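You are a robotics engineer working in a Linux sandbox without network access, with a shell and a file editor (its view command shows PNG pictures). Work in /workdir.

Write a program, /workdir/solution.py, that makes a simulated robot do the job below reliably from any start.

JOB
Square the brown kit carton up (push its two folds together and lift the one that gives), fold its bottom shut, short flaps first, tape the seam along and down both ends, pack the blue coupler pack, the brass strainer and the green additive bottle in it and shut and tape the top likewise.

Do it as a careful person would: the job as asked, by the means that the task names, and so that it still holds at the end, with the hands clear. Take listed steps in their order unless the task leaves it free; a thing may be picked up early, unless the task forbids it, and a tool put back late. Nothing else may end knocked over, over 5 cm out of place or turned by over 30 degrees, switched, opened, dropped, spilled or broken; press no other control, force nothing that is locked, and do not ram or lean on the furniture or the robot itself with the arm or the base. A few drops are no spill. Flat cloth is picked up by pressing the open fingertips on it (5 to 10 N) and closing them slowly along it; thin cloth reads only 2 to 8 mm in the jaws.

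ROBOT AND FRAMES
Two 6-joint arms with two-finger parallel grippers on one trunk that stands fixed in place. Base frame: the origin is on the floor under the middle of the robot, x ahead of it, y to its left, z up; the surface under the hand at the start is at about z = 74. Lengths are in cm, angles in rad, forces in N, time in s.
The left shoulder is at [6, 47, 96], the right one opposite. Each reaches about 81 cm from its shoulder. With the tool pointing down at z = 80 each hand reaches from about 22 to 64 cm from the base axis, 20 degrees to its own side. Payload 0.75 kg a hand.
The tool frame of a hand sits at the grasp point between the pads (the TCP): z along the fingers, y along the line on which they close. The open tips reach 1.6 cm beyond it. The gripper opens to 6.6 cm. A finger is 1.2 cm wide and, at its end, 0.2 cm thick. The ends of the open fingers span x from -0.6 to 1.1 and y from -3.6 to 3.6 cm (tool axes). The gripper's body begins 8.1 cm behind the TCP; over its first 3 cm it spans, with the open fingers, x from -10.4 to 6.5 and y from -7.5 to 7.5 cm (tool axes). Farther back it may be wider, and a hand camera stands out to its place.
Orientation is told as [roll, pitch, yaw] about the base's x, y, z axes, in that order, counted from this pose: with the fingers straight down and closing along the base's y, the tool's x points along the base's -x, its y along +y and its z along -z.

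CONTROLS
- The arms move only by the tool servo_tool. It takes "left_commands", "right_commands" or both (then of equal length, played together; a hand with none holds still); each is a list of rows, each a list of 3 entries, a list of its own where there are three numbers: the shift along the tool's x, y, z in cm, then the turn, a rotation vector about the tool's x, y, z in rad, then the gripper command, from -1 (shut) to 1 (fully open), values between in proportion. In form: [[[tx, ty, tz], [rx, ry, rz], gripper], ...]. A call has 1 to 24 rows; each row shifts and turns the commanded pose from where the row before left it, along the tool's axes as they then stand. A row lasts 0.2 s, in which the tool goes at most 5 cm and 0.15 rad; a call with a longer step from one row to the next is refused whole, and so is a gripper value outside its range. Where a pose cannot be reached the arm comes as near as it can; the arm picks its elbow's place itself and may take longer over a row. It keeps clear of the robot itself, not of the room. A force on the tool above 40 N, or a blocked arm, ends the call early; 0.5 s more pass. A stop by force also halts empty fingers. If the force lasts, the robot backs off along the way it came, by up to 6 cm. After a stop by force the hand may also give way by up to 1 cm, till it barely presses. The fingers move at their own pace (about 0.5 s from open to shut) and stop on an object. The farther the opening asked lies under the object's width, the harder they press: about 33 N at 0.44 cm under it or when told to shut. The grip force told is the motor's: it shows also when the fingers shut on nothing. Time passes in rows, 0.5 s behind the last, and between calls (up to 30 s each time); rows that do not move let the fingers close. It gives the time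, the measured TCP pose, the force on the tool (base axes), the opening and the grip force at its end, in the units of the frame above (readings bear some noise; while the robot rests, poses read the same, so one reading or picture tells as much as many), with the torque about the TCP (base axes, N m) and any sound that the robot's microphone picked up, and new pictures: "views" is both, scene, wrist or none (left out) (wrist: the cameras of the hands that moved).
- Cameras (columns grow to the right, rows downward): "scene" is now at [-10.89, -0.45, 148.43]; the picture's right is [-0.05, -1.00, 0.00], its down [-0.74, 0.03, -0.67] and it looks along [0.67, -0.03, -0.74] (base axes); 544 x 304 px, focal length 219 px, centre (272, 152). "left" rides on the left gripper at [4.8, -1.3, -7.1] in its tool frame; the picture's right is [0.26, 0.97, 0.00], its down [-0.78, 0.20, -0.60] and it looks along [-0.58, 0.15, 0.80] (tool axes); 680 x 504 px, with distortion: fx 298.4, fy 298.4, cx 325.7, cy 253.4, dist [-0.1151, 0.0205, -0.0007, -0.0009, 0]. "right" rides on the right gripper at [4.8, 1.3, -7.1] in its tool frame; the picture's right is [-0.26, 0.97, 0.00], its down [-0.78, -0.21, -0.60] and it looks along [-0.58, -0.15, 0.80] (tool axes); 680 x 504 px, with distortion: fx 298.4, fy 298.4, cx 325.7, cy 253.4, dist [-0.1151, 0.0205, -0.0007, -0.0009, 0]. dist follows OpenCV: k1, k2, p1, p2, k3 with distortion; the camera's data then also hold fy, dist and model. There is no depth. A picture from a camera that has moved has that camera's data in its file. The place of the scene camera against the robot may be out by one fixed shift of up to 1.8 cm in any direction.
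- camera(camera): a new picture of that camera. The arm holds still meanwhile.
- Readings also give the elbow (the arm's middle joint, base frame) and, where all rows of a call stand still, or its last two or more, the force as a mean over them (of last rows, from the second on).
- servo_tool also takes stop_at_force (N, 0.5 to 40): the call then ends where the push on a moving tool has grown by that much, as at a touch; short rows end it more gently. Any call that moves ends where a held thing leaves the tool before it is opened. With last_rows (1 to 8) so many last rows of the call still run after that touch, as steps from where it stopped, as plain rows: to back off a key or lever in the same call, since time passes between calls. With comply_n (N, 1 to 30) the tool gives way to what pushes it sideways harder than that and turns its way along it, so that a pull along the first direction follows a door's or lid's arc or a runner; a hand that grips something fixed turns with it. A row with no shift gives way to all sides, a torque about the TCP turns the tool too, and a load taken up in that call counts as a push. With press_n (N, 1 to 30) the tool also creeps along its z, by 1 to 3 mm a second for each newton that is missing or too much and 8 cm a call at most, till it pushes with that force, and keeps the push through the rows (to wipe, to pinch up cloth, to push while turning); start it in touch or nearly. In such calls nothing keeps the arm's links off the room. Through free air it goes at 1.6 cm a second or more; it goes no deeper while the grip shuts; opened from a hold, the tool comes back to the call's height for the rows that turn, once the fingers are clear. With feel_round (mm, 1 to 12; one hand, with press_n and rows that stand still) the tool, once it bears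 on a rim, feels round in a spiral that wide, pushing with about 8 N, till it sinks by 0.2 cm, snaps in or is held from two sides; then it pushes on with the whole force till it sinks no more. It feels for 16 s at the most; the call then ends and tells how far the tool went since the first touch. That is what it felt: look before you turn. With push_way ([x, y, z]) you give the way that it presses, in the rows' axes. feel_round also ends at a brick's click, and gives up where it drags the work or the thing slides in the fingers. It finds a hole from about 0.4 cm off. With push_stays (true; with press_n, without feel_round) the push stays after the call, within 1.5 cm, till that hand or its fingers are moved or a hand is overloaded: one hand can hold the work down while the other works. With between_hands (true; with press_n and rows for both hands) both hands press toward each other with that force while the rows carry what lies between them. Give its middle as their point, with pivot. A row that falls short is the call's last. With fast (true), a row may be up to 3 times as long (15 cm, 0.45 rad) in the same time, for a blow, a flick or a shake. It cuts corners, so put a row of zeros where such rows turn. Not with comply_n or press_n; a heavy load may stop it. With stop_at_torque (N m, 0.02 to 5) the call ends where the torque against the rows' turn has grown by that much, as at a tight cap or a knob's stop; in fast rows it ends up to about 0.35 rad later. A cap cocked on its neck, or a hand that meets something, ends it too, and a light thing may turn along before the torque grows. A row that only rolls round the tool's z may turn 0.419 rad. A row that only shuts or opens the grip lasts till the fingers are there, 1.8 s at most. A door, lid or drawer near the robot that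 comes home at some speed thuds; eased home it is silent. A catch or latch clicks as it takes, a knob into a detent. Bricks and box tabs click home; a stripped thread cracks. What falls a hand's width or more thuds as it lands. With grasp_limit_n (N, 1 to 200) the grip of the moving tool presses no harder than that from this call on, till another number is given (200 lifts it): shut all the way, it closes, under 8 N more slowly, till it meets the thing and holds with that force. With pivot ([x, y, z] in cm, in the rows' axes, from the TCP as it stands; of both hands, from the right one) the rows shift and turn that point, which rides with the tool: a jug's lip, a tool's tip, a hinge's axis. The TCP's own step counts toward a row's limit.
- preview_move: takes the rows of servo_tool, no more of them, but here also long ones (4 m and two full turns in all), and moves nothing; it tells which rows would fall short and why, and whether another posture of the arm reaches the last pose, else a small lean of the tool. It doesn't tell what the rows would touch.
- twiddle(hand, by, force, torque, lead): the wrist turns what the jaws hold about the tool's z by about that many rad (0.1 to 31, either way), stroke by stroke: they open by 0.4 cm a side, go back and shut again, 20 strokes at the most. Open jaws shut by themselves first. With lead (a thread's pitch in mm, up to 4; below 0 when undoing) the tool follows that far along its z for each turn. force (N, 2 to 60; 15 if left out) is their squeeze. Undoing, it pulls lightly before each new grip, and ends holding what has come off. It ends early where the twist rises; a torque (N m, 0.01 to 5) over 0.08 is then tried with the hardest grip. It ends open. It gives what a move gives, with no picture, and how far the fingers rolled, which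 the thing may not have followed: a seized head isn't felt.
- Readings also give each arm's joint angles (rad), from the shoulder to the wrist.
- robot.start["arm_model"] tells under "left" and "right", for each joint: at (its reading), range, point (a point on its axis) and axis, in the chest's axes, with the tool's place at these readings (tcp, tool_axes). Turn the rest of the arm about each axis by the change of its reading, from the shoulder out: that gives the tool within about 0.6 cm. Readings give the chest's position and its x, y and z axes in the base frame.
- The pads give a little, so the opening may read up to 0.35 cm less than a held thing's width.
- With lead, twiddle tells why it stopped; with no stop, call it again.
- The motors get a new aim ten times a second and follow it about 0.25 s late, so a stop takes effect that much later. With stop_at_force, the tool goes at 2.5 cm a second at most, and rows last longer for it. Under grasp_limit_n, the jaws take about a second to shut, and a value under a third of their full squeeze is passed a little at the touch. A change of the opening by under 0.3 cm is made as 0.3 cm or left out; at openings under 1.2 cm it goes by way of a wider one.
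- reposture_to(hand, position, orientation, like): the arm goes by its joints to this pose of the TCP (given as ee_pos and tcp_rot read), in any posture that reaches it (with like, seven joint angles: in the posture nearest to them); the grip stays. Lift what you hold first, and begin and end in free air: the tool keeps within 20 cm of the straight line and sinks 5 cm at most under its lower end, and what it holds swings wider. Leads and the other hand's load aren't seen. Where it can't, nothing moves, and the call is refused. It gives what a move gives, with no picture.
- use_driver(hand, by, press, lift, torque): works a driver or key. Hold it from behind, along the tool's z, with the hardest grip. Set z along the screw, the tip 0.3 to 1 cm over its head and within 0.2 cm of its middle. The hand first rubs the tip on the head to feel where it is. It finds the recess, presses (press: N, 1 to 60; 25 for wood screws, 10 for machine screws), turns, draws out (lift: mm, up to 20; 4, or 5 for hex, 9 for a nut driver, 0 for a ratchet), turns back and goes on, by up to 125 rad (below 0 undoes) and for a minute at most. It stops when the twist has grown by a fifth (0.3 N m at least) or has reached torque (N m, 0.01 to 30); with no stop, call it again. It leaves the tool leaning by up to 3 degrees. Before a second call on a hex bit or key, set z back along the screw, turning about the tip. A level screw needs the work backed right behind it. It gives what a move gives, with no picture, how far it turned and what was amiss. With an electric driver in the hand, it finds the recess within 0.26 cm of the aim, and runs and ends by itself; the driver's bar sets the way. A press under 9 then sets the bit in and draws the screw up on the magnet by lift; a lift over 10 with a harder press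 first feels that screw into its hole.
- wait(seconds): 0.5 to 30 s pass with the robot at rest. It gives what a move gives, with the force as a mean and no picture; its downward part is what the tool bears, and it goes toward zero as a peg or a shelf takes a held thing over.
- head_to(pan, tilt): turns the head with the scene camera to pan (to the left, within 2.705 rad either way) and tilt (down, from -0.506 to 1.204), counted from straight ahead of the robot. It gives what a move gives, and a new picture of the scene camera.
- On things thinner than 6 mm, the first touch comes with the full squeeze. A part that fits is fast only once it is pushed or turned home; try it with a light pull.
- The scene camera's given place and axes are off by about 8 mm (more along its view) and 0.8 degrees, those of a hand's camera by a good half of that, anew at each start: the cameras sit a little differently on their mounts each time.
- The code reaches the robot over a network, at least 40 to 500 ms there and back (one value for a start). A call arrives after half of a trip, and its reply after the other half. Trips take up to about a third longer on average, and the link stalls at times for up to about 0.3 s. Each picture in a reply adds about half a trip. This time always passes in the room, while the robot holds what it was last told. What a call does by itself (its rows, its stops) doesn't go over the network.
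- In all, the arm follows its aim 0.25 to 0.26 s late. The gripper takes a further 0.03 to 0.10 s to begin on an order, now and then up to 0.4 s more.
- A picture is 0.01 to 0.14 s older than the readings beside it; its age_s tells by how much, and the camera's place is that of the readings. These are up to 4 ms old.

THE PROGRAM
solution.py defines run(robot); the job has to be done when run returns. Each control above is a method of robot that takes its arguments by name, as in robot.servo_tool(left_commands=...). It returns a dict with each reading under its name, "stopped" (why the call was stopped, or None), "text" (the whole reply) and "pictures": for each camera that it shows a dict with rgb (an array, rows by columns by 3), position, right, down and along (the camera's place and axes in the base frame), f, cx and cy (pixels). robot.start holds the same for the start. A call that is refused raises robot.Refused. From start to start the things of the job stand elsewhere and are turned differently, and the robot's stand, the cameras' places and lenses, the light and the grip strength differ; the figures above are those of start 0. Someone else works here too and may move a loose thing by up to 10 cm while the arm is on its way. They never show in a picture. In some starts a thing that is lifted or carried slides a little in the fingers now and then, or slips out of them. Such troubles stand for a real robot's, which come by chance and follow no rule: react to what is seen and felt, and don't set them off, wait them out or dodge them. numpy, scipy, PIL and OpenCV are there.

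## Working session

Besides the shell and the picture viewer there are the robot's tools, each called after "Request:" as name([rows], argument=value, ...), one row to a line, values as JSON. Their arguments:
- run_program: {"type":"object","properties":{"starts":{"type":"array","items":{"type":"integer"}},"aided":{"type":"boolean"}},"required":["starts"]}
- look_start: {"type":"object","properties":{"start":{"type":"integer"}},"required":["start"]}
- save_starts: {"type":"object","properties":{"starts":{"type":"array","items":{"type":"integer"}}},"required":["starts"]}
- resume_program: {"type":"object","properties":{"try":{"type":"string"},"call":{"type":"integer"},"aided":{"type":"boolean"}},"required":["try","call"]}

Start 0 reads:
t: 0.0
left_ee_pos: [27.21, 10.19, 108.69]
left_tcp_rot: [0.011, 0.005, 0.0]
left_wrist_force: [-0.7, -0.1, -0.4]
left_wrist_torque: [-0.04, 0.02, -0.01]
left_grip_width: 6.6
left_grasp_force: 0.1
left_joint angles: [1.049, 0.25, 0.0, 1.152, 0.0, 1.752, 1.047]
left_elbow: [12.59, 35.59, 123.59]
right_ee_pos: [32.31, -14.55, 105.91]
right_tcp_rot: [-0.006, 0.005, 0.002]
right_wrist_force: [0.3, -0.6, -0.2]
right_wrist_torque: [-0.04, 0.04, 0.03]
right_grip_width: 6.6
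right_grasp_force: 0.0
right_joint angles: [0.888, 0.208, 0.0, 1.306, 0.002, 1.637, 0.887]
right_elbow: [13.59, -37.7, 124.11]
chest position: [-0.01, -0.02, 96.0]
chest axes: [[1.0, 0.0, 0.0], [0.0, 1.0, 0.0], [0.0, 0.0, 1.0]]
head pan, tilt: [-0.045, 0.833]
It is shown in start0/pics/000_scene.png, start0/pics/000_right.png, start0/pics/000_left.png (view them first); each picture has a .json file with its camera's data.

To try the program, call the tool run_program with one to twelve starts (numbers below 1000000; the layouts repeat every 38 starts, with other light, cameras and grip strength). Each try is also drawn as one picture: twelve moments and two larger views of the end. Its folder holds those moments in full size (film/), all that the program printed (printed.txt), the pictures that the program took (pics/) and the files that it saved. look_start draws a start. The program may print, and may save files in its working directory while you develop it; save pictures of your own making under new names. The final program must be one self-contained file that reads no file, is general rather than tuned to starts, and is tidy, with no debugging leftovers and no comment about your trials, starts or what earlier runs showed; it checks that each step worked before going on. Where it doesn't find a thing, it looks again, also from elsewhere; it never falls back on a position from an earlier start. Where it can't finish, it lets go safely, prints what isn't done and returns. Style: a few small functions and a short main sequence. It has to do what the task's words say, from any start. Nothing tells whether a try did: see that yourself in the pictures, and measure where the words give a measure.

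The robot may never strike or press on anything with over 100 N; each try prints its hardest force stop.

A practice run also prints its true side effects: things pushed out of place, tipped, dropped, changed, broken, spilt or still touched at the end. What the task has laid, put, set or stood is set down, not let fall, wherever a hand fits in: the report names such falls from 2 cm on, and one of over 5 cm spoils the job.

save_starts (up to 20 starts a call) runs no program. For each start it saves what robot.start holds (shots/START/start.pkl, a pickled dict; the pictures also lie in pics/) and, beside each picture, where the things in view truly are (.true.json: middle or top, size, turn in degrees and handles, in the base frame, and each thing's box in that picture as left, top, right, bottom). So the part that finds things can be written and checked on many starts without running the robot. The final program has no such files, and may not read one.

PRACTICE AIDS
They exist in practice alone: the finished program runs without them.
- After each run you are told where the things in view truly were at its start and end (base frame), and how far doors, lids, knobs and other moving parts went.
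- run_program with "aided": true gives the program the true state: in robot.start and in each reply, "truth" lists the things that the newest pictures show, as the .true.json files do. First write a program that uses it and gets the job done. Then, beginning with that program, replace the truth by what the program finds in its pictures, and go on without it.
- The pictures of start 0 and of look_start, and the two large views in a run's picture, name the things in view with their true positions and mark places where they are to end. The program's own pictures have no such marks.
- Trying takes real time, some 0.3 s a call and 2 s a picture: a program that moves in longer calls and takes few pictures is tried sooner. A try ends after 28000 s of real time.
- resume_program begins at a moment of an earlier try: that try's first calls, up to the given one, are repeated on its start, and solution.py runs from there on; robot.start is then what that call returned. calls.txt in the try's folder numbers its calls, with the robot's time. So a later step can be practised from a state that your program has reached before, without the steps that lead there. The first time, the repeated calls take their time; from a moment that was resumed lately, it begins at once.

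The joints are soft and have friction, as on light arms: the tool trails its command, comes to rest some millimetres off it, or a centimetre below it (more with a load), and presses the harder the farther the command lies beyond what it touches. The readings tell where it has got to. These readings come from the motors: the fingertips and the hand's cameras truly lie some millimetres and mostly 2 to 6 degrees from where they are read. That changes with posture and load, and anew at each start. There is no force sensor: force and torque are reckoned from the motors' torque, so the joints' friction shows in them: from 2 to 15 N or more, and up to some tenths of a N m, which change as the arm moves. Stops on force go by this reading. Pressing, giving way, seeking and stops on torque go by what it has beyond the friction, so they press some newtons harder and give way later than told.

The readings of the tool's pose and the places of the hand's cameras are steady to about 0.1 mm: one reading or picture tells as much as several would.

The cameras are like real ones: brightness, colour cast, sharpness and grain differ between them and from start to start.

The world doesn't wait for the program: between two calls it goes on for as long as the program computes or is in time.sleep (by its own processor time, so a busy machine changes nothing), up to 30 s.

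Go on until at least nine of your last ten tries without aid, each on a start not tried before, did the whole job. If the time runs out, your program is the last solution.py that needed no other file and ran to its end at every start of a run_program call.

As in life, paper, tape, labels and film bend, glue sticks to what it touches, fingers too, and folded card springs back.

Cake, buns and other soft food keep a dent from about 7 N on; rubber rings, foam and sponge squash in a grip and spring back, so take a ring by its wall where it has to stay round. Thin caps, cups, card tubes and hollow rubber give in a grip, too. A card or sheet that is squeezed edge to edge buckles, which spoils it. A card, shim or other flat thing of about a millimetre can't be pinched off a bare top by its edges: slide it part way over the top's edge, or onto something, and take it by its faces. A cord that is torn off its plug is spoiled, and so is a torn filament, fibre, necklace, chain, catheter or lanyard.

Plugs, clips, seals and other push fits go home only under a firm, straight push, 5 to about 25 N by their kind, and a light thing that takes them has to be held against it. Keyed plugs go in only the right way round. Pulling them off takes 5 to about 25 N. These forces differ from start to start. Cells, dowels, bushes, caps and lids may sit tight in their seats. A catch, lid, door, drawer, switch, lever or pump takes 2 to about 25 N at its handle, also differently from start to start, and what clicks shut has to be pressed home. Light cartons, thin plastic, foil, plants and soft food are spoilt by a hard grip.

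```bash
cd /workdir && ls -laR . | head -50 && cat start0/pics/*.json && nproc && free -g
```

```text
.:
total 16
drwxr-xr-x  4 agent agent 4096 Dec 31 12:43 .
drwxr-xr-x 22 root  root  4096 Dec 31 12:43 ..
drwxr-xr-x  2 agent agent 4096 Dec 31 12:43 pics
drwxr-xr-x  3 agent agent 4096 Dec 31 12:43 start0

./pics:
total 8
drwxr-xr-x 2 agent agent 4096 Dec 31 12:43 .
drwxr-xr-x 4 agent agent 4096 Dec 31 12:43 ..

./start0:
total 12
drwxr-xr-x 3 agent agent 4096 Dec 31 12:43 .
drwxr-xr-x 4 agent agent 4096 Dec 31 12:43 ..
drwxr-xr-x 2 agent agent 4096 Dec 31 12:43 pics

./start0/pics:
total 1160
drwxr-xr-x 2 agent agent   4096 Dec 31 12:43 .
drwxr-xr-x 3 agent agent   4096 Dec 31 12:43 ..
-rw-r--r-- 1 agent agent    274 Jan  1  1970 000_left.json
-rw-r--r-- 1 agent agent 432705 Jan  1  1970 000_left.png
-rw-r--r-- 1 agent agent    278 Jan  1  1970 000_right.json
-rw-r--r-- 1 agent agent 455738 Jan  1  1970 000_right.png
-rw-r--r-- 1 agent agent    196 Jan  1  1970 000_scene.json
-rw-r--r-- 1 agent agent 273552 Jan  1  1970 000_scene.png
{"position": [22.47, 8.78, 115.74], "right": [-0.2557, 0.9667, 0.011], "down": [0.7786, 0.1992, 0.5951], "along": [0.5732, 0.1607, -0.8036], "f": 298.4, "cx": 325.7, "cy": 253.4, "fy": 298.4, "dist": [-0.1151, 0.0205, -0.0007, -0.0009, 0], "model": "radial", "age_s": 0.037}{"position": [27.6, -13.22, 113.11], "right": [0.2539, 0.9672, -0.0076], "down": [0.7793, -0.1999, 0.5939], "along": [0.5729, -0.1568, -0.8045], "f": 298.4, "cx": 325.7, "cy": 253.4, "fy": 298.4, "dist": [-0.1151, 0.0205, -0.0007, -0.0009, 0], "model": "radial", "age_s": 0.028}{"position": [-10.89, -0.45, 148.43], "right": [-0.0455, -0.999, 0.0], "down": [-0.7388, 0.0337, -0.6731], "along": [0.6724, -0.0307, -0.7395], "f": 219.0, "cx": 272.0, "cy": 152.0, "age_s": 0.04}2
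               total        used        free      shared  buff/cache   available
Mem:               3           0           3           0           0           3
Swap:              0           0           0
```

View /workdir/start0/pics/000_scene.png

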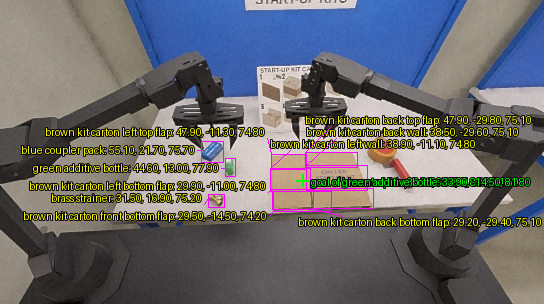

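View /workdir/start0/pics/000_right.png

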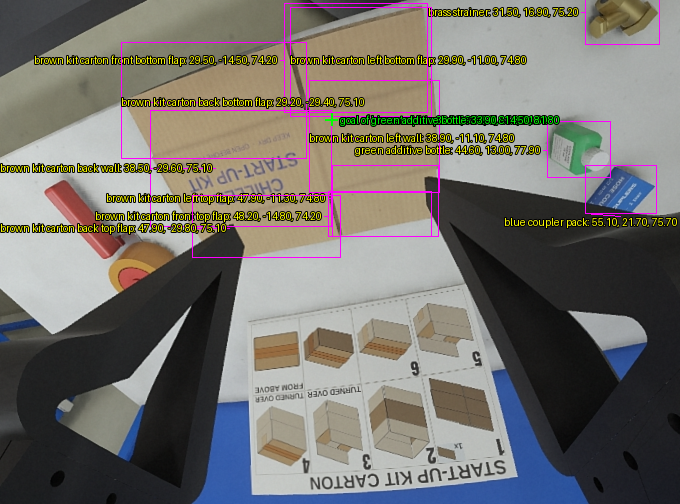

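View /workdir/start0/pics/000_left.png

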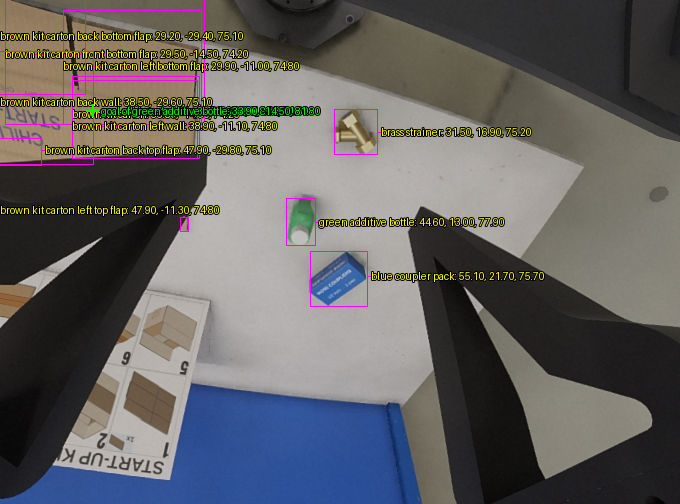

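Request:
save_starts(starts=[0,1,2,3,4,5,6,7,8,9,10,11,12,13,14,15,16,17,18,19])

```text
shots/0: start.pkl, pics/000_scene.true.json, pics/000_right.true.json, pics/000_left.true.json
shots/1: start.pkl, pics/000_scene.true.json, pics/000_right.true.json, pics/000_left.true.json
shots/2: start.pkl, pics/000_scene.true.json, pics/000_right.true.json, pics/000_left.true.json
shots/3: start.pkl, pics/000_scene.true.json, pics/000_right.true.json, pics/000_left.true.json
shots/4: start.pkl, pics/000_scene.true.json, pics/000_right.true.json, pics/000_left.true.json
shots/5: start.pkl, pics/000_scene.true.json, pics/000_right.true.json, pics/000_left.true.json
shots/6: start.pkl, pics/000_scene.true.json, pics/000_right.true.json, pics/000_left.true.json
shots/7: start.pkl, pics/000_scene.true.json, pics/000_right.true.json, pics/000_left.true.json
shots/8: start.pkl, pics/000_scene.true.json, pics/000_right.true.json, pics/000_left.true.json
shots/9: start.pkl, pics/000_scene.true.json, pics/000_right.true.json, pics/000_left.true.json
shots/10: start.pkl, pics/000_scene.true.json, pics/000_right.true.json, pics/000_left.true.json
shots/11: start.pkl, pics/000_scene.true.json, pics/000_right.true.json, pics/000_left.true.json
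shots/12: start.pkl, pics/000_scene.true.json, pics/000_right.true.json, pics/000_left.true.json
shots/13: start.pkl, pics/000_scene.true.json, pics/000_right.true.json, pics/000_left.true.json
shots/14: start.pkl, pics/000_scene.true.json, pics/000_right.true.json, pics/000_left.true.json
shots/15: start.pkl, pics/000_scene.true.json, pics/000_right.true.json, pics/000_left.true.json
shots/16: start.pkl, pics/000_scene.true.json, pics/000_right.true.json, pics/000_left.true.json
shots/17: start.pkl, pics/000_scene.true.json, pics/000_right.true.json, pics/000_left.true.json
shots/18: start.pkl, pics/000_scene.true.json, pics/000_right.true.json, pics/000_left.true.json
shots/19: start.pkl, pics/000_scene.true.json, pics/000_right.true.json, pics/000_left.true.json
```

Request:
look_start(start=1)

```text
t: 0.0
left_ee_pos: [31.82, 15.57, 104.83]
left_tcp_rot: [0.01, 0.01, 0.0]
left_wrist_force: [-0.1, -0.3, 0.2]
left_wrist_torque: [-0.04, -0.02, 0.03]
left_grip_width: 6.59
left_grasp_force: 0.0
left_joint angles: [0.883, 0.171, 0.0, 1.391, 0.002, 1.593, 0.881]
left_elbow: [13.0, 38.48, 124.61]
right_ee_pos: [26.17, -12.51, 109.07]
right_tcp_rot: [-0.009, 0.005, 0.002]
right_wrist_force: [-1.1, -0.1, -0.1]
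right_wrist_torque: [-0.03, -0.02, 0.04]
right_grip_width: 6.59
right_grasp_force: 0.0
right_joint angles: [1.042, 0.154, 0.0, 1.274, 0.0, 1.726, 1.04]
right_elbow: [11.32, -37.99, 124.7]
chest position: [0.0, 0.0, 95.99]
chest axes: [[1.0, 0.0, 0.0], [0.0, 1.0, 0.0], [0.0, 0.0, 1.0]]
head pan, tilt: [0.14, 0.709]
pictures: runs/002_start1/pics/000_scene.png, runs/002_start1/pics/000_right.png, runs/002_start1/pics/000_left.png
```

```bash
cd /workdir && ls -R shots/0 runs; cat shots/0/pics/000_scene.true.json; echo; python3 -c "
import pickle
d=pickle.load(open('shots/0/start.pkl','rb'))
for k,v in d.items():
    if k!='pictures': print(k,repr(v))
for k,v in d['pictures'].items(): print(k,{a:(b if a!='rgb' else b.shape) for a,b in v.items()})
"; python3 -V; pip list 2>/dev/null
```

```text
runs:
002_start1

runs/002_start1:
pics

runs/002_start1/pics:
000_left.json
000_left.png
000_right.json
000_right.png
000_scene.json
000_scene.png

shots/0:
pics
start.pkl

shots/0/pics:
000_left.json
000_left.png
000_left.true.json
000_right.json
000_right.png
000_right.true.json
000_scene.json
000_scene.png
000_scene.true.json
{"time_s": 0.0, "things": [{"name": "brown kit carton", "centre": [38.8, -14.6, 74.2], "size": [22.0, 11.1, 0.4], "yaw": -91.0, "tilt": 0, "foot_top_z": [74.0, 74.3]}, {"name": "blue coupler pack", "centre": [55.1, 21.7, 75.7], "size": [9.0, 4.8, 3.4], "yaw": 148.0, "tilt": 0, "foot_top_z": [74.0, 77.4], "box": [201, 141, 223, 162]}, {"name": "brown kit carton inside", "top": [33.9, -14.5, 81.8], "size": [20.8, 13.8], "yaw": -91.0}, {"name": "brass strainer", "centre": [31.5, 16.9, 75.2], "size": [5.2, 4.7, 2.4], "yaw": -129.0, "tilt": 0, "foot_top_z": [74.0, 76.4], "box": [208, 194, 224, 207]}, {"name": "green additive bottle", "centre": [44.6, 13.0, 77.9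], "size": [5.0, 3.2, 7.8], "yaw": 0.0, "tilt": 0, "foot_top_z": [74.0, 81.8], "box": [225, 158, 235, 176]}, {"name": "brown kit carton left bottom flap", "centre": [29.9, -11.0, 74.8], "handles": [[26.9, -13.3, 74.9]], "moves": "turns", "axis": [-0.02, -1.0, 0.03], "pivot": [33.7, -11.0, 74.8], "now": 0.0, "shut_open": [90.0, 0.0], "box": [272, 189, 313, 209]}, {"name": "brown kit carton front bottom flap", "centre": [29.5, -14.5, 74.2], "handles": [[26.5, -10.8, 74.2]], "moves": "turns", "axis": [0.02, 1.0, 0.0], "pivot": [33.3, -14.5, 74.2], "now": 0.0, "shut_open": [90.0, 0.0], "box": [273, 191, 331, 211]}, {"name": "brown kit carton left wall", "centre": [38.9, -11.1, 74.8], "moves": "turns", "axis": [-1.0, 0.02, 0.0], "pivot": [38.8, -18.6, 74.9], "now": 2.0, "shut_open": [90.0, 0.0], "box": [270, 168, 310, 191]}, {"name": "brown kit carton back bottom flap", "centre": [29.2, -29.4, 75.1], "handles": [[26.1, -32.9, 75.1]], "moves": "turns", "axis": [-0.02, -1.0, 0.0], "pivot": [33.0, -29.5, 75.1], "now": 0.0, "shut_open": [90.0, 0.0], "box": [311, 188, 373, 208]}, {"name": "brown kit carton back wall", "centre": [38.5, -29.6, 75.1], "moves": "turns", "axis": [-1.0, 0.02, 0.0], "pivot": [38.3, -40.6, 74.9], "now": 178.0, "shut_open": [90.0, 0.0], "box": [306, 165, 367, 190]}, {"name": "brown kit carton left top flap", "centre": [47.9, -11.3, 74.8], "handles": [[50.9, -11.4, 74.8]], "moves": "turns", "axis": [0.02, 1.0, -0.03], "pivot": [44.1, -11.2, 74.8], "now": 0.0, "shut_open": [90.0, 0.0], "box": [271, 154, 306, 169]}, {"name": "brown kit carton front top flap", "centre": [48.2, -14.8, 74.2], "handles": [[51.2, -14.9, 74.2]], "moves": "turns", "axis": [-0.02, -1.0, 0.0], "pivot": [44.4, -14.7, 74.2], "now": 0.0, "shut_open": [90.0, 0.0]}, {"name": "brown kit carton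 back top flap", "centre": [47.9, -29.8, 75.1], "handles": [[50.9, -29.9, 75.1]], "moves": "turns", "axis": [0.02, 1.0, 0.0], "pivot": [44.1, -29.7, 75.1], "now": 0.0, "shut_open": [90.0, 0.0], "box": [305, 152, 357, 167]}]}
stopped None
text 't: 0.0\nleft_ee_pos: [27.21, 10.19, 108.69]\nleft_tcp_rot: [0.011, 0.005, 0.0]\nleft_wrist_force: [-0.7, -0.1, -0.4]\nleft_wrist_torque: [-0.04, 0.02, -0.01]\nleft_grip_width: 6.6\nleft_grasp_force: 0.1\nleft_joint angles: [1.049, 0.25, 0.0, 1.152, 0.0, 1.752, 1.047]\nleft_elbow: [12.59, 35.59, 123.59]\nright_ee_pos: [32.31, -14.55, 105.91]\nright_tcp_rot: [-0.006, 0.005, 0.002]\nright_wrist_force: [0.3, -0.6, -0.2]\nright_wrist_torque: [-0.04, 0.04, 0.03]\nright_grip_width: 6.6\nright_grasp_force: 0.0\nright_joint angles: [0.888, 0.208, 0.0, 1.306, 0.002, 1.637, 0.887]\nright_elbow: [13.59, -37.7, 124.11]\nchest position: [-0.01, -0.02, 96.0]\nchest axes: [[1.0, 0.0, 0.0], [0.0, 1.0, 0.0], [0.0, 0.0, 1.0]]\nhead pan, tilt: [-0.045, 0.833]'
t 0.0
left_ee_pos [27.21, 10.19, 108.69]
left_tcp_rot [0.011, 0.005, 0.0]
left_wrist_force [-0.7, -0.1, -0.4]
left_wrist_torque [-0.04, 0.02, -0.01]
left_grip_width 6.6
left_grasp_force 0.1
left_joint angles [1.049, 0.25, 0.0, 1.152, 0.0, 1.752, 1.047]
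left_elbow [12.59, 35.59, 123.59]
right_ee_pos [32.31, -14.55, 105.91]
right_tcp_rot [-0.006, 0.005, 0.002]
right_wrist_force [0.3, -0.6, -0.2]
right_wrist_torque [-0.04, 0.04, 0.03]
right_grip_width 6.6
right_grasp_force 0.0
right_joint angles [0.888, 0.208, 0.0, 1.306, 0.002, 1.637, 0.887]
right_elbow [13.59, -37.7, 124.11]
chest position [-0.01, -0.02, 96.0]
chest axes [[1.0, 0.0, 0.0], [0.0, 1.0, 0.0], [0.0, 0.0, 1.0]]
head pan, tilt [-0.045, 0.833]
arm_model {'left': {'at': [1.04859, 0.24888, 0.0, 1.15262, -0.00035, 1.75266, 1.04702], 'range': [[-3.05433, 3.05433], [-1.81514, 1.22173], [0.0, 0.0], [0.03491, 3.10669], [-3.05433, 3.05433], [-1.8326, 2.19911], [-3.05433, 3.05433]], 'point': [[6.0, 47.0, -4.8], [6.0, 47.0, 0.0], [6.0, 47.0, 0.0], [12.56, 35.59, 27.61], [22.4, 18.51, 30.98], [27.31, 9.96, 32.66], [27.25, 10.08, 22.19]], 'axis': [[0.0, 0.0, -1.0], [0.8667, 0.4988, 0.0], [0.0, 0.0, 0.0], [0.8667, 0.4988, 0.0], [-0.4917, 0.8543, -0.1685], [0.8667, 0.4988, 0.0003], [0.006, -0.0111, 0.9999]], 'slides': [False, False, False, False, False, False, False], 'tcp': [27.2, 10.19, 12.69], 'tool_axes': [[-1.0, 0.0007, 0.0052], [0.0007, 0.9999, 0.0111], [-0.0052, 0.0111, -0.9999]]}, 'right': {'at': [0.88907, 0.20717, 0.0, 1.30516, 0.00175, 1.63764, 0.88663], 'range': [[-3.05433, 3.05433], [-1.81514, 1.22173], [0.0, 0.0], [0.03491, 3.10669], [-3.05433, 3.05433], [-1.8326, 2.19911], [-3.05433, 3.05433]], 'point': [[6.0, -47.0, -4.81], [6.0, -47.0, 0.0], [6.0, -47.0, 0.0], [13.56, -37.68, 28.13], [26.14, -22.18, 29.3], [32.43, -14.43, 29.89], [32.36, -14.48, 19.41]], 'axis': [[0.0, 0.0, 1.0], [-0.7765, 0.6301, 0.0], [0.0, 0.0, 0.0], [-0.7765, 0.6301, 0.0], [0.629, 0.7752, 0.0584], [-0.7766, 0.63, 0.0018], [-0.0067, -0.0054, -1.0]], 'slides': [False, False, False, False, False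, False, False], 'tcp': [32.3, -14.54, 9.91], 'tool_axes': [[-1.0, -0.0018, 0.0059], [-0.0018, 1.0, -0.0054], [-0.0059, -0.0054, -1.0]]}}
scene {'position': array([-10.89,  -0.45, 148.43]), 'right': array([-0.0455, -0.999 ,  0.    ]), 'down': array([-0.7388,  0.0337, -0.6731]), 'along': array([ 0.6724, -0.0307, -0.7395]), 'f': 219.0, 'cx': 272.0, 'cy': 152.0, 'age_s': 0.04, 'rgb': (304, 544, 3)}
right {'position': array([ 27.6 , -13.22, 113.11]), 'right': array([ 0.2539,  0.9672, -0.0076]), 'down': array([ 0.7793, -0.1999,  0.5939]), 'along': array([ 0.5729, -0.1568, -0.8045]), 'f': 298.4, 'cx': 325.7, 'cy': 253.4, 'fy': 298.4, 'dist': array([-0.1151,  0.0205, -0.0007, -0.0009,  0.    ]), 'model': 'radial', 'age_s': 0.028, 'rgb': (504, 680, 3)}
left {'position': array([ 22.47,   8.78, 115.74]), 'right': array([-0.2557,  0.9667,  0.011 ]), 'down': array([0.7786, 0.1992, 0.5951]), 'along': array([ 0.5732,  0.1607, -0.8036]), 'f': 298.4, 'cx': 325.7, 'cy': 253.4, 'fy': 298.4, 'dist': array([-0.1151,  0.0205, -0.0007, -0.0009,  0.    ]), 'model': 'radial', 'age_s': 0.037, 'rgb': (504, 680, 3)}
Python 3.13.15
```

Request:
save_starts(starts=[20,21,22,23,24,25,26,27,28,29,30,31,32,33,34,35,36,37])

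```text
shots/20: start.pkl, pics/000_scene.true.json, pics/000_right.true.json, pics/000_left.true.json
shots/21: start.pkl, pics/000_scene.true.json, pics/000_right.true.json, pics/000_left.true.json
shots/22: start.pkl, pics/000_scene.true.json, pics/000_right.true.json, pics/000_left.true.json
shots/23: start.pkl, pics/000_scene.true.json, pics/000_right.true.json, pics/000_left.true.json
shots/24: start.pkl, pics/000_scene.true.json, pics/000_right.true.json, pics/000_left.true.json
shots/25: start.pkl, pics/000_scene.true.json, pics/000_right.true.json, pics/000_left.true.json
shots/26: start.pkl, pics/000_scene.true.json, pics/000_right.true.json, pics/000_left.true.json
shots/27: start.pkl, pics/000_scene.true.json, pics/000_right.true.json, pics/000_left.true.json
shots/28: start.pkl, pics/000_scene.true.json, pics/000_right.true.json, pics/000_left.true.json
shots/29: start.pkl, pics/000_scene.true.json, pics/000_right.true.json, pics/000_left.true.json
shots/30: start.pkl, pics/000_scene.true.json, pics/000_right.true.json, pics/000_left.true.json
shots/31: start.pkl, pics/000_scene.true.json, pics/000_right.true.json, pics/000_left.true.json
shots/32: start.pkl, pics/000_scene.true.json, pics/000_right.true.json, pics/000_left.true.json
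shots/33: start.pkl, pics/000_scene.true.json, pics/000_right.true.json, pics/000_left.true.json
shots/34: start.pkl, pics/000_scene.true.json, pics/000_right.true.json, pics/000_left.true.json
shots/35: start.pkl, pics/000_scene.true.json, pics/000_right.true.json, pics/000_left.true.json
shots/36: start.pkl, pics/000_scene.true.json, pics/000_right.true.json, pics/000_left.true.json
shots/37: start.pkl, pics/000_scene.true.json, pics/000_right.true.json, pics/000_left.true.json
```

```bash
cd /workdir && mkdir -p tmp && cat > tmp/summ.py <<'E'
import json,pickle,numpy as np,cv2
for s in range(38):
    T={}
    for c in ['scene','left','right']:
        for t in json.load(open(f'shots/{s}/pics/000_{c}.true.json'))['things']: T[t['name']]=t
    o=[]
    for n,t in T.items():
        if 'flap' in n or 'wall' in n: continue
        o.append(f"{n[-10:]} {t.get('centre',t.get('top'))} {t['size']} {t['yaw']}")
    print(s,' | '.join(o))
ims=[]
for s in range(38):
    d=pickle.load(open(f'shots/{s}/start.pkl','rb'))
    im=d['pictures']['scene']['rgb'][:,:,::-1].copy()
    cv2.putText(im,str(s),(5,20),0,0.7,(0,255,255),2)
    ims.append(im)
ims+= [ims[0]*0]*10
for k in range(4):
    cv2.imwrite(f'tmp/sc{k}.png',np.vstack([np.hstack(ims[k*12+r*3:k*12+r*3+3]) for r in range(4)]))
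E
python3 tmp/summ.py; python3 -c "import mujoco" ; python3 -c "import scipy,cv2,numpy;print(scipy.__version__,cv2.__version__,numpy.__version__)"; python3 -c "import matplotlib"; which gcc g++ cc
```

```text
0 kit carton [38.8, -14.6, 74.2] [22.0, 11.1, 0.4] -91.0 | upler pack [55.1, 21.7, 75.7] [9.0, 4.8, 3.4] 148.0 | ton inside [33.9, -14.5, 81.8] [20.8, 13.8] -91.0 | s strainer [31.5, 16.9, 75.2] [5.2, 4.7, 2.4] -129.0 | ive bottle [44.6, 13.0, 77.9] [5.0, 3.2, 7.8] 0.0
1 kit carton [46.5, -10.3, 74.2] [22.0, 11.1, 0.4] -77.0 | upler pack [36.0, 28.2, 75.7] [9.0, 4.8, 3.4] -98.0 | ton inside [41.7, -11.5, 81.8] [20.8, 13.8] -77.0 | s strainer [37.2, 15.6, 75.2] [5.2, 4.7, 2.4] -108.0 | ive bottle [52.7, 14.4, 77.9] [5.0, 3.2, 7.8] 85.0
2 kit carton [44.3, -7.4, 74.2] [22.0, 11.1, 0.4] -65.0 | upler pack [35.1, 26.2, 75.7] [9.0, 4.8, 3.4] -92.0 | ton inside [39.8, -9.5, 81.8] [20.8, 13.8] -65.0 | s strainer [43.2, 18.4, 75.2] [5.2, 4.7, 2.4] 28.0 | ive bottle [54.5, 10.9, 77.9] [5.0, 3.2, 7.8] 151.0 | d tape gun [46.4, -43.8, 76.9] [30.7, 12.5, 5.8] 5.0
3 kit carton [46.1, -12.1, 74.2] [22.0, 11.1, 0.4] -84.0 | upler pack [63.1, 7.6, 75.7] [9.0, 4.8, 3.4] 50.0 | ton inside [41.2, -12.6, 81.8] [20.8, 13.8] -84.0 | s strainer [46.7, 13.8, 75.2] [5.2, 4.7, 2.4] -69.0 | ive bottle [30.9, 22.1, 77.9] [5.0, 3.2, 7.8] 95.0
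4 kit carton [43.5, -0.7, 74.2] [22.0, 11.1, 0.4] -81.0 | upler pack [39.6, 25.5, 75.7] [9.0, 4.8, 3.4] -65.0 | ton inside [38.6, -1.5, 81.8] [20.8, 13.8] -81.0 | s strainer [52.9, 34.2, 75.2] [5.2, 4.7, 2.4] 45.0 | ive bottle [52.1, 19.0, 77.9] [5.0, 3.2, 7.8] 180.0
5 kit carton [38.7, -14.3, 74.2] [22.0, 11.1, 0.4] -88.0 | upler pack [65.0, 23.1, 75.7] [9.0, 4.8, 3.4] 32.0 | ton inside [33.7, -14.5, 81.8] [20.8, 13.8] -88.0 | s strainer [44.3, 17.5, 75.2] [5.2, 4.7, 2.4] 62.0 | ive bottle [41.5, 8.2, 77.9] [5.0, 3.2, 7.8] -43.0 | leaflet [70.1, -12.7, 87.3] [42.0, 19.3, 26.5] -86.0
6 kit carton [38.2, -3.7, 74.2] [22.0, 11.1, 0.4] -62.0 | upler pack [51.7, 23.6, 75.7] [9.0, 4.8, 3.4] -122.0 | ton inside [33.8, -6.0, 81.8] [20.8, 13.8] -62.0 | s strainer [57.0, 2.0, 75.2] [5.2, 4.7, 2.4] -99.0 | ive bottle [63.4, 12.5, 77.9] [5.0, 3.2, 7.8] 47.0
7 kit carton [41.9, -26.9, 74.2] [22.0, 11.1, 0.4] -103.0 | upler pack [43.7, 16.7, 75.7] [9.0, 4.8, 3.4] 71.0 | ton inside [37.1, -25.8, 81.8] [20.8, 13.8] -103.0 | s strainer [44.4, 6.1, 75.2] [5.2, 4.7, 2.4] 60.0 | ive bottle [51.5, -3.3, 77.9] [5.0, 3.2, 7.8] -9.0 | leaflet [72.9, -30.0, 87.3] [42.0, 19.3, 26.5] -90.0 | d tape gun [36.4, -63.8, 76.9] [30.7, 12.5, 5.8] 5.0
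8 kit carton [36.3, -10.7, 74.2] [22.0, 11.1, 0.4] -57.0 | upler pack [41.8, 11.8, 75.7] [9.0, 4.8, 3.4] -65.0 | ton inside [32.1, -13.5, 81.8] [20.8, 13.8] -57.0 | s strainer [31.4, 10.9, 75.2] [5.2, 4.7, 2.4] 66.0 | ive bottle [57.5, -1.2, 77.9] [5.0, 3.2, 7.8] 2.0 | d tape gun [41.4, -48.8, 76.9] [30.7, 12.5, 5.8] 5.0 | leaflet [71.9, -8.9, 87.3] [42.0, 19.3, 26.5] -88.0
9 kit carton [38.5, -9.7, 74.2] [22.0, 11.1, 0.4] -72.0 | upler pack [43.6, 10.0, 75.7] [9.0, 4.8, 3.4] 85.0 | ton inside [33.8, -11.2, 81.8] [20.8, 13.8] -72.0 | s strainer [29.8, 9.4, 75.2] [5.2, 4.7, 2.4] -158.0 | ive bottle [47.5, 20.5, 77.9] [5.0, 3.2, 7.8] 177.0
10 kit carton [33.5, -4.5, 74.2] [22.0, 11.1, 0.4] -59.0 | upler pack [47.4, 25.7, 75.7] [9.0, 4.8, 3.4] -142.0 | ton inside [29.3, -7.1, 81.8] [20.8, 13.8] -59.0 | s strainer [32.2, 23.9, 75.2] [5.2, 4.7, 2.4] -14.0 | ive bottle [36.7, 15.9, 77.9] [5.0, 3.2, 7.8] 124.0 | leaflet [73.6, -15.3, 87.3] [42.0, 19.3, 26.5] -99.0 | d tape gun [41.4, -43.8, 76.9] [30.7, 12.5, 5.8] 5.0
11 kit carton [42.3, -8.9, 74.2] [22.0, 11.1, 0.4] -89.0 | upler pack [39.0, 12.6, 75.7] [9.0, 4.8, 3.4] 75.0 | ton inside [37.4, -9.0, 81.8] [20.8, 13.8] -89.0 | s strainer [34.1, 25.1, 75.2] [5.2, 4.7, 2.4] 104.0 | ive bottle [54.7, 11.5, 77.9] [5.0, 3.2, 7.8] 18.0
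12 kit carton [42.0, -21.1, 74.2] [22.0, 11.1, 0.4] -107.0 | upler pack [53.9, 2.1, 75.7] [9.0, 4.8, 3.4] 137.0 | ton inside [37.3, -19.6, 81.8] [20.8, 13.8] -107.0 | s strainer [43.9, -1.2, 75.2] [5.2, 4.7, 2.4] 12.0 | ive bottle [36.3, 5.1, 77.9] [5.0, 3.2, 7.8] -37.0 | d tape gun [46.4, -58.8, 76.9] [30.7, 12.5, 5.8] 5.0 | leaflet [72.1, -26.0, 87.3] [42.0, 19.3, 26.5] -89.0
13 kit carton [45.0, -17.5, 74.2] [22.0, 11.1, 0.4] -90.0 | upler pack [51.5, 1.6, 75.7] [9.0, 4.8, 3.4] -94.0 | ton inside [40.0, -17.5, 81.8] [20.8, 13.8] -90.0 | s strainer [36.9, 3.1, 75.2] [5.2, 4.7, 2.4] -90.0 | ive bottle [61.1, 6.7, 77.9] [5.0, 3.2, 7.8] -62.0
14 kit carton [38.9, 4.8, 74.2] [22.0, 11.1, 0.4] -61.0 | upler pack [48.3, 31.1, 75.7] [9.0, 4.8, 3.4] -74.0 | ton inside [34.5, 2.4, 81.8] [20.8, 13.8] -61.0 | s strainer [39.1, 26.5, 75.2] [5.2, 4.7, 2.4] 99.0 | ive bottle [53.8, 15.2, 77.9] [5.0, 3.2, 7.8] 168.0
15 upler pack [48.9, 5.8, 75.7] [9.0, 4.8, 3.4] -127.0 | ton inside [46.0, -17.7, 81.8] [20.8, 13.8] -94.0 | s strainer [36.8, 7.6, 75.2] [5.2, 4.7, 2.4] -141.0 | ive bottle [32.9, -5.2, 77.9] [5.0, 3.2, 7.8] -38.0
16 kit carton [50.2, -11.0, 74.2] [22.0, 11.1, 0.4] -88.0 | upler pack [35.2, 5.9, 75.7] [9.0, 4.8, 3.4] -16.0 | ton inside [45.3, -11.2, 81.8] [20.8, 13.8] -88.0 | s strainer [51.6, 32.6, 75.2] [5.2, 4.7, 2.4] -65.0 | ive bottle [57.0, 24.3, 77.9] [5.0, 3.2, 7.8] -177.0 | d tape gun [46.4, -43.8, 76.9] [30.7, 12.5, 5.8] 5.0
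17 kit carton [50.9, -18.9, 74.2] [22.0, 11.1, 0.4] -68.0 | upler pack [49.8, 19.0, 75.7] [9.0, 4.8, 3.4] 82.0 | ton inside [46.3, -20.8, 81.8] [20.8, 13.8] -68.0 | s strainer [44.6, 0.1, 75.2] [5.2, 4.7, 2.4] -58.0 | ive bottle [32.7, -7.4, 77.9] [5.0, 3.2, 7.8] -50.0
18 kit carton [30.3, -10.6, 74.2] [22.0, 11.1, 0.4] -87.0 | upler pack [61.8, 16.9, 75.7] [9.0, 4.8, 3.4] -153.0 | ton inside [25.3, -10.8, 81.8] [20.8, 13.8] -87.0 | s strainer [35.0, 12.3, 75.2] [5.2, 4.7, 2.4] 16.0 | ive bottle [51.4, -7.0, 77.9] [5.0, 3.2, 7.8] 47.0 | leaflet [69.7, -12.5, 87.3] [42.0, 19.3, 26.5] -80.0
19 kit carton [40.0, -7.5, 74.2] [22.0, 11.1, 0.4] -90.0 | upler pack [53.9, 27.3, 75.7] [9.0, 4.8, 3.4] -37.0 | ton inside [35.0, -7.5, 81.8] [20.8, 13.8] -90.0 | s strainer [57.4, 8.2, 75.2] [5.2, 4.7, 2.4] 121.0 | ive bottle [30.4, 18.5, 77.9] [5.0, 3.2, 7.8] 127.0
20 kit carton [43.4, -15.8, 74.2] [22.0, 11.1, 0.4] -105.0 | upler pack [28.0, 8.9, 75.7] [9.0, 4.8, 3.4] 168.0 | ton inside [38.6, -14.5, 81.8] [20.8, 13.8] -105.0 | s strainer [50.9, 17.8, 75.2] [5.2, 4.7, 2.4] 53.0 | ive bottle [42.9, 10.2, 77.9] [5.0, 3.2, 7.8] -120.0
21 kit carton [42.6, -8.0, 74.2] [22.0, 11.1, 0.4] -64.0 | upler pack [39.4, 13.5, 75.7] [9.0, 4.8, 3.4] 79.0 | ton inside [38.1, -10.1, 81.8] [20.8, 13.8] -64.0 | s strainer [42.5, 29.2, 75.2] [5.2, 4.7, 2.4] 144.0 | ive bottle [47.3, 16.2, 77.9] [5.0, 3.2, 7.8] 73.0 | leaflet [73.5, -12.2, 87.3] [42.0, 19.3, 26.5] -73.0
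22 kit carton [33.0, -0.4, 74.2] [22.0, 11.1, 0.4] -83.0 | upler pack [57.0, 26.9, 75.7] [9.0, 4.8, 3.4] -142.0 | ton inside [28.0, -1.0, 81.8] [20.8, 13.8] -83.0 | s strainer [35.5, 17.8, 75.2] [5.2, 4.7, 2.4] 127.0 | ive bottle [49.9, 9.3, 77.9] [5.0, 3.2, 7.8] 59.0 | d tape gun [41.4, -43.8, 76.9] [30.7, 12.5, 5.8] 5.0
23 kit carton [42.4, -7.5, 74.2] [22.0, 11.1, 0.4] -67.0 | upler pack [51.9, 20.9, 75.7] [9.0, 4.8, 3.4] -119.0 | ton inside [37.8, -9.4, 81.8] [20.8, 13.8] -67.0 | s strainer [65.2, 27.1, 75.2] [5.2, 4.7, 2.4] 13.0 | ive bottle [30.1, 18.5, 77.9] [5.0, 3.2, 7.8] 120.0
24 kit carton [35.7, -12.0, 74.2] [22.0, 11.1, 0.4] -84.0 | upler pack [56.3, 7.0, 75.7] [9.0, 4.8, 3.4] -71.0 | ton inside [30.8, -12.5, 81.8] [20.8, 13.8] -84.0 | s strainer [32.6, 4.4, 75.2] [5.2, 4.7, 2.4] 66.0 | ive bottle [45.4, 6.8, 77.9] [5.0, 3.2, 7.8] 66.0
25 kit carton [36.5, -5.2, 74.2] [22.0, 11.1, 0.4] -101.0 | upler pack [46.4, 22.4, 75.7] [9.0, 4.8, 3.4] -160.0 | ton inside [31.6, -4.3, 81.8] [20.8, 13.8] -101.0 | s strainer [38.9, 12.9, 75.2] [5.2, 4.7, 2.4] -139.0 | ive bottle [29.3, 19.5, 77.9] [5.0, 3.2, 7.8] -165.0 | leaflet [69.0, -15.2, 87.3] [42.0, 19.3, 26.5] -90.0 | d tape gun [41.4, -43.8, 76.9] [30.7, 12.5, 5.8] 5.0
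26 kit carton [41.9, -15.2, 74.2] [22.0, 11.1, 0.4] -110.0 | upler pack [37.0, 6.2, 75.7] [9.0, 4.8, 3.4] -8.0 | ton inside [37.3, -13.5, 81.8] [20.8, 13.8] -110.0 | s strainer [56.7, 19.0, 75.2] [5.2, 4.7, 2.4] 11.0 | ive bottle [50.4, 11.3, 77.9] [5.0, 3.2, 7.8] 105.0
27 kit carton [45.8, -8.3, 74.2] [22.0, 11.1, 0.4] -76.0 | upler pack [63.1, 10.1, 75.7] [9.0, 4.8, 3.4] 70.0 | ton inside [41.0, -9.5, 81.8] [20.8, 13.8] -76.0 | s strainer [28.5, 5.8, 75.2] [5.2, 4.7, 2.4] -111.0 | ive bottle [43.1, 16.1, 77.9] [5.0, 3.2, 7.8] 71.0
28 upler pack [53.0, 8.0, 75.7] [9.0, 4.8, 3.4] -37.0 | ton inside [39.5, -13.0, 81.8] [20.8, 13.8] -99.0 | s strainer [35.1, 13.4, 75.2] [5.2, 4.7, 2.4] 141.0 | ive bottle [52.5, 21.6, 77.9] [5.0, 3.2, 7.8] 173.0
29 kit carton [39.6, -21.2, 74.2] [22.0, 11.1, 0.4] -65.0 | upler pack [39.4, 20.7, 75.7] [9.0, 4.8, 3.4] 1.0 | ton inside [35.1, -23.4, 81.8] [20.8, 13.8] -65.0 | s strainer [61.7, 10.0, 75.2] [5.2, 4.7, 2.4] 121.0 | ive bottle [39.3, 0.3, 77.9] [5.0, 3.2, 7.8] -56.0 | d tape gun [46.4, -58.8, 76.9] [30.7, 12.5, 5.8] 5.0
30 kit carton [41.1, -4.3, 74.2] [22.0, 11.1, 0.4] -90.0 | upler pack [62.0, 28.2, 75.7] [9.0, 4.8, 3.4] 45.0 | ton inside [36.2, -4.2, 81.8] [20.8, 13.8] -90.0 | s strainer [39.3, 30.5, 75.2] [5.2, 4.7, 2.4] 1.0 | ive bottle [45.5, 23.3, 77.9] [5.0, 3.2, 7.8] -98.0 | d tape gun [41.4, -38.8, 76.9] [30.7, 12.5, 5.8] 5.0
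31 kit carton [40.5, -12.2, 74.2] [22.0, 11.1, 0.4] -71.0 | upler pack [53.9, 29.1, 75.7] [9.0, 4.8, 3.4] -105.0 | ton inside [35.8, -13.8, 81.8] [20.8, 13.8] -71.0 | s strainer [37.2, 19.0, 75.2] [5.2, 4.7, 2.4] 99.0 | ive bottle [37.0, 10.0, 77.9] [5.0, 3.2, 7.8] 174.0
32 kit carton [50.9, -14.1, 74.2] [22.0, 11.1, 0.4] -82.0 | upler pack [46.1, 26.0, 75.7] [9.0, 4.8, 3.4] 34.0 | ton inside [46.0, -14.8, 81.8] [20.8, 13.8] -82.0 | s strainer [35.5, 15.4, 75.2] [5.2, 4.7, 2.4] 37.0 | ive bottle [45.7, 10.3, 77.9] [5.0, 3.2, 7.8] -160.0
33 kit carton [45.6, -18.8, 74.2] [22.0, 11.1, 0.4] -67.0 | upler pack [60.2, 16.9, 75.7] [9.0, 4.8, 3.4] -53.0 | ton inside [41.0, -20.7, 81.8] [20.8, 13.8] -67.0 | s strainer [56.7, 1.2, 75.2] [5.2, 4.7, 2.4] -164.0 | ive bottle [42.7, 13.4, 77.9] [5.0, 3.2, 7.8] 176.0
34 kit carton [39.7, -7.9, 74.2] [22.0, 11.1, 0.4] -98.0 | upler pack [40.7, 27.3, 75.7] [9.0, 4.8, 3.4] -9.0 | ton inside [34.8, -7.2, 81.8] [20.8, 13.8] -98.0 | s strainer [45.6, 15.6, 75.2] [5.2, 4.7, 2.4] 167.0 | ive bottle [58.7, 16.6, 77.9] [5.0, 3.2, 7.8] -157.0 | d tape gun [41.4, -48.8, 76.9] [30.7, 12.5, 5.8] 5.0
35 kit carton [44.3, -10.3, 74.2] [22.0, 11.1, 0.4] -115.0 | upler pack [32.9, 17.3, 75.7] [9.0, 4.8, 3.4] -6.0 | ton inside [39.8, -8.1, 81.8] [20.8, 13.8] -115.0 | s strainer [58.5, 21.3, 75.2] [5.2, 4.7, 2.4] -94.0 | ive bottle [57.1, 13.8, 77.9] [5.0, 3.2, 7.8] -160.0
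36 kit carton [38.3, -9.5, 74.2] [22.0, 11.1, 0.4] -111.0 | upler pack [54.0, 14.1, 75.7] [9.0, 4.8, 3.4] 20.0 | ton inside [33.7, -7.7, 81.8] [20.8, 13.8] -111.0 | s strainer [30.7, 13.6, 75.2] [5.2, 4.7, 2.4] 119.0 | ive bottle [43.2, 14.4, 77.9] [5.0, 3.2, 7.8] 38.0 | leaflet [70.3, -20.8, 87.3] [42.0, 19.3, 26.5] -86.0 | d tape gun [41.4, -48.8, 76.9] [30.7, 12.5, 5.8] 5.0
37 kit carton [46.4, -11.2, 74.2] [22.0, 11.1, 0.4] -95.0 | upler pack [54.5, 14.0, 75.7] [9.0, 4.8, 3.4] 87.0 | ton inside [41.4, -10.8, 81.8] [20.8, 13.8] -95.0 | s strainer [30.8, 12.9, 75.2] [5.2, 4.7, 2.4] -171.0 | ive bottle [42.1, 10.6, 77.9] [5.0, 3.2, 7.8] 141.0 | leaflet [70.9, -7.4, 87.3] [42.0, 19.3, 26.5] -88.0 | d tape gun [41.4, -48.8, 76.9] [30.7, 12.5, 5.8] 5.0
1.16.1 4.12.0 2.3.5Traceback (most recent call last):
  File "<string>", line 1, in <module>
    import matplotlib
ModuleNotFoundError: No module named 'matplotlib'
which: no gcc in (/usr/local/sbin:/usr/local/bin:/usr/sbin:/usr/bin:/sbin:/bin)
which: no g++ in (/usr/local/sbin:/usr/local/bin:/usr/sbin:/usr/bin:/sbin:/bin)
which: no cc in (/usr/local/sbin:/usr/local/bin:/usr/sbin:/usr/bin:/sbin:/bin)
```

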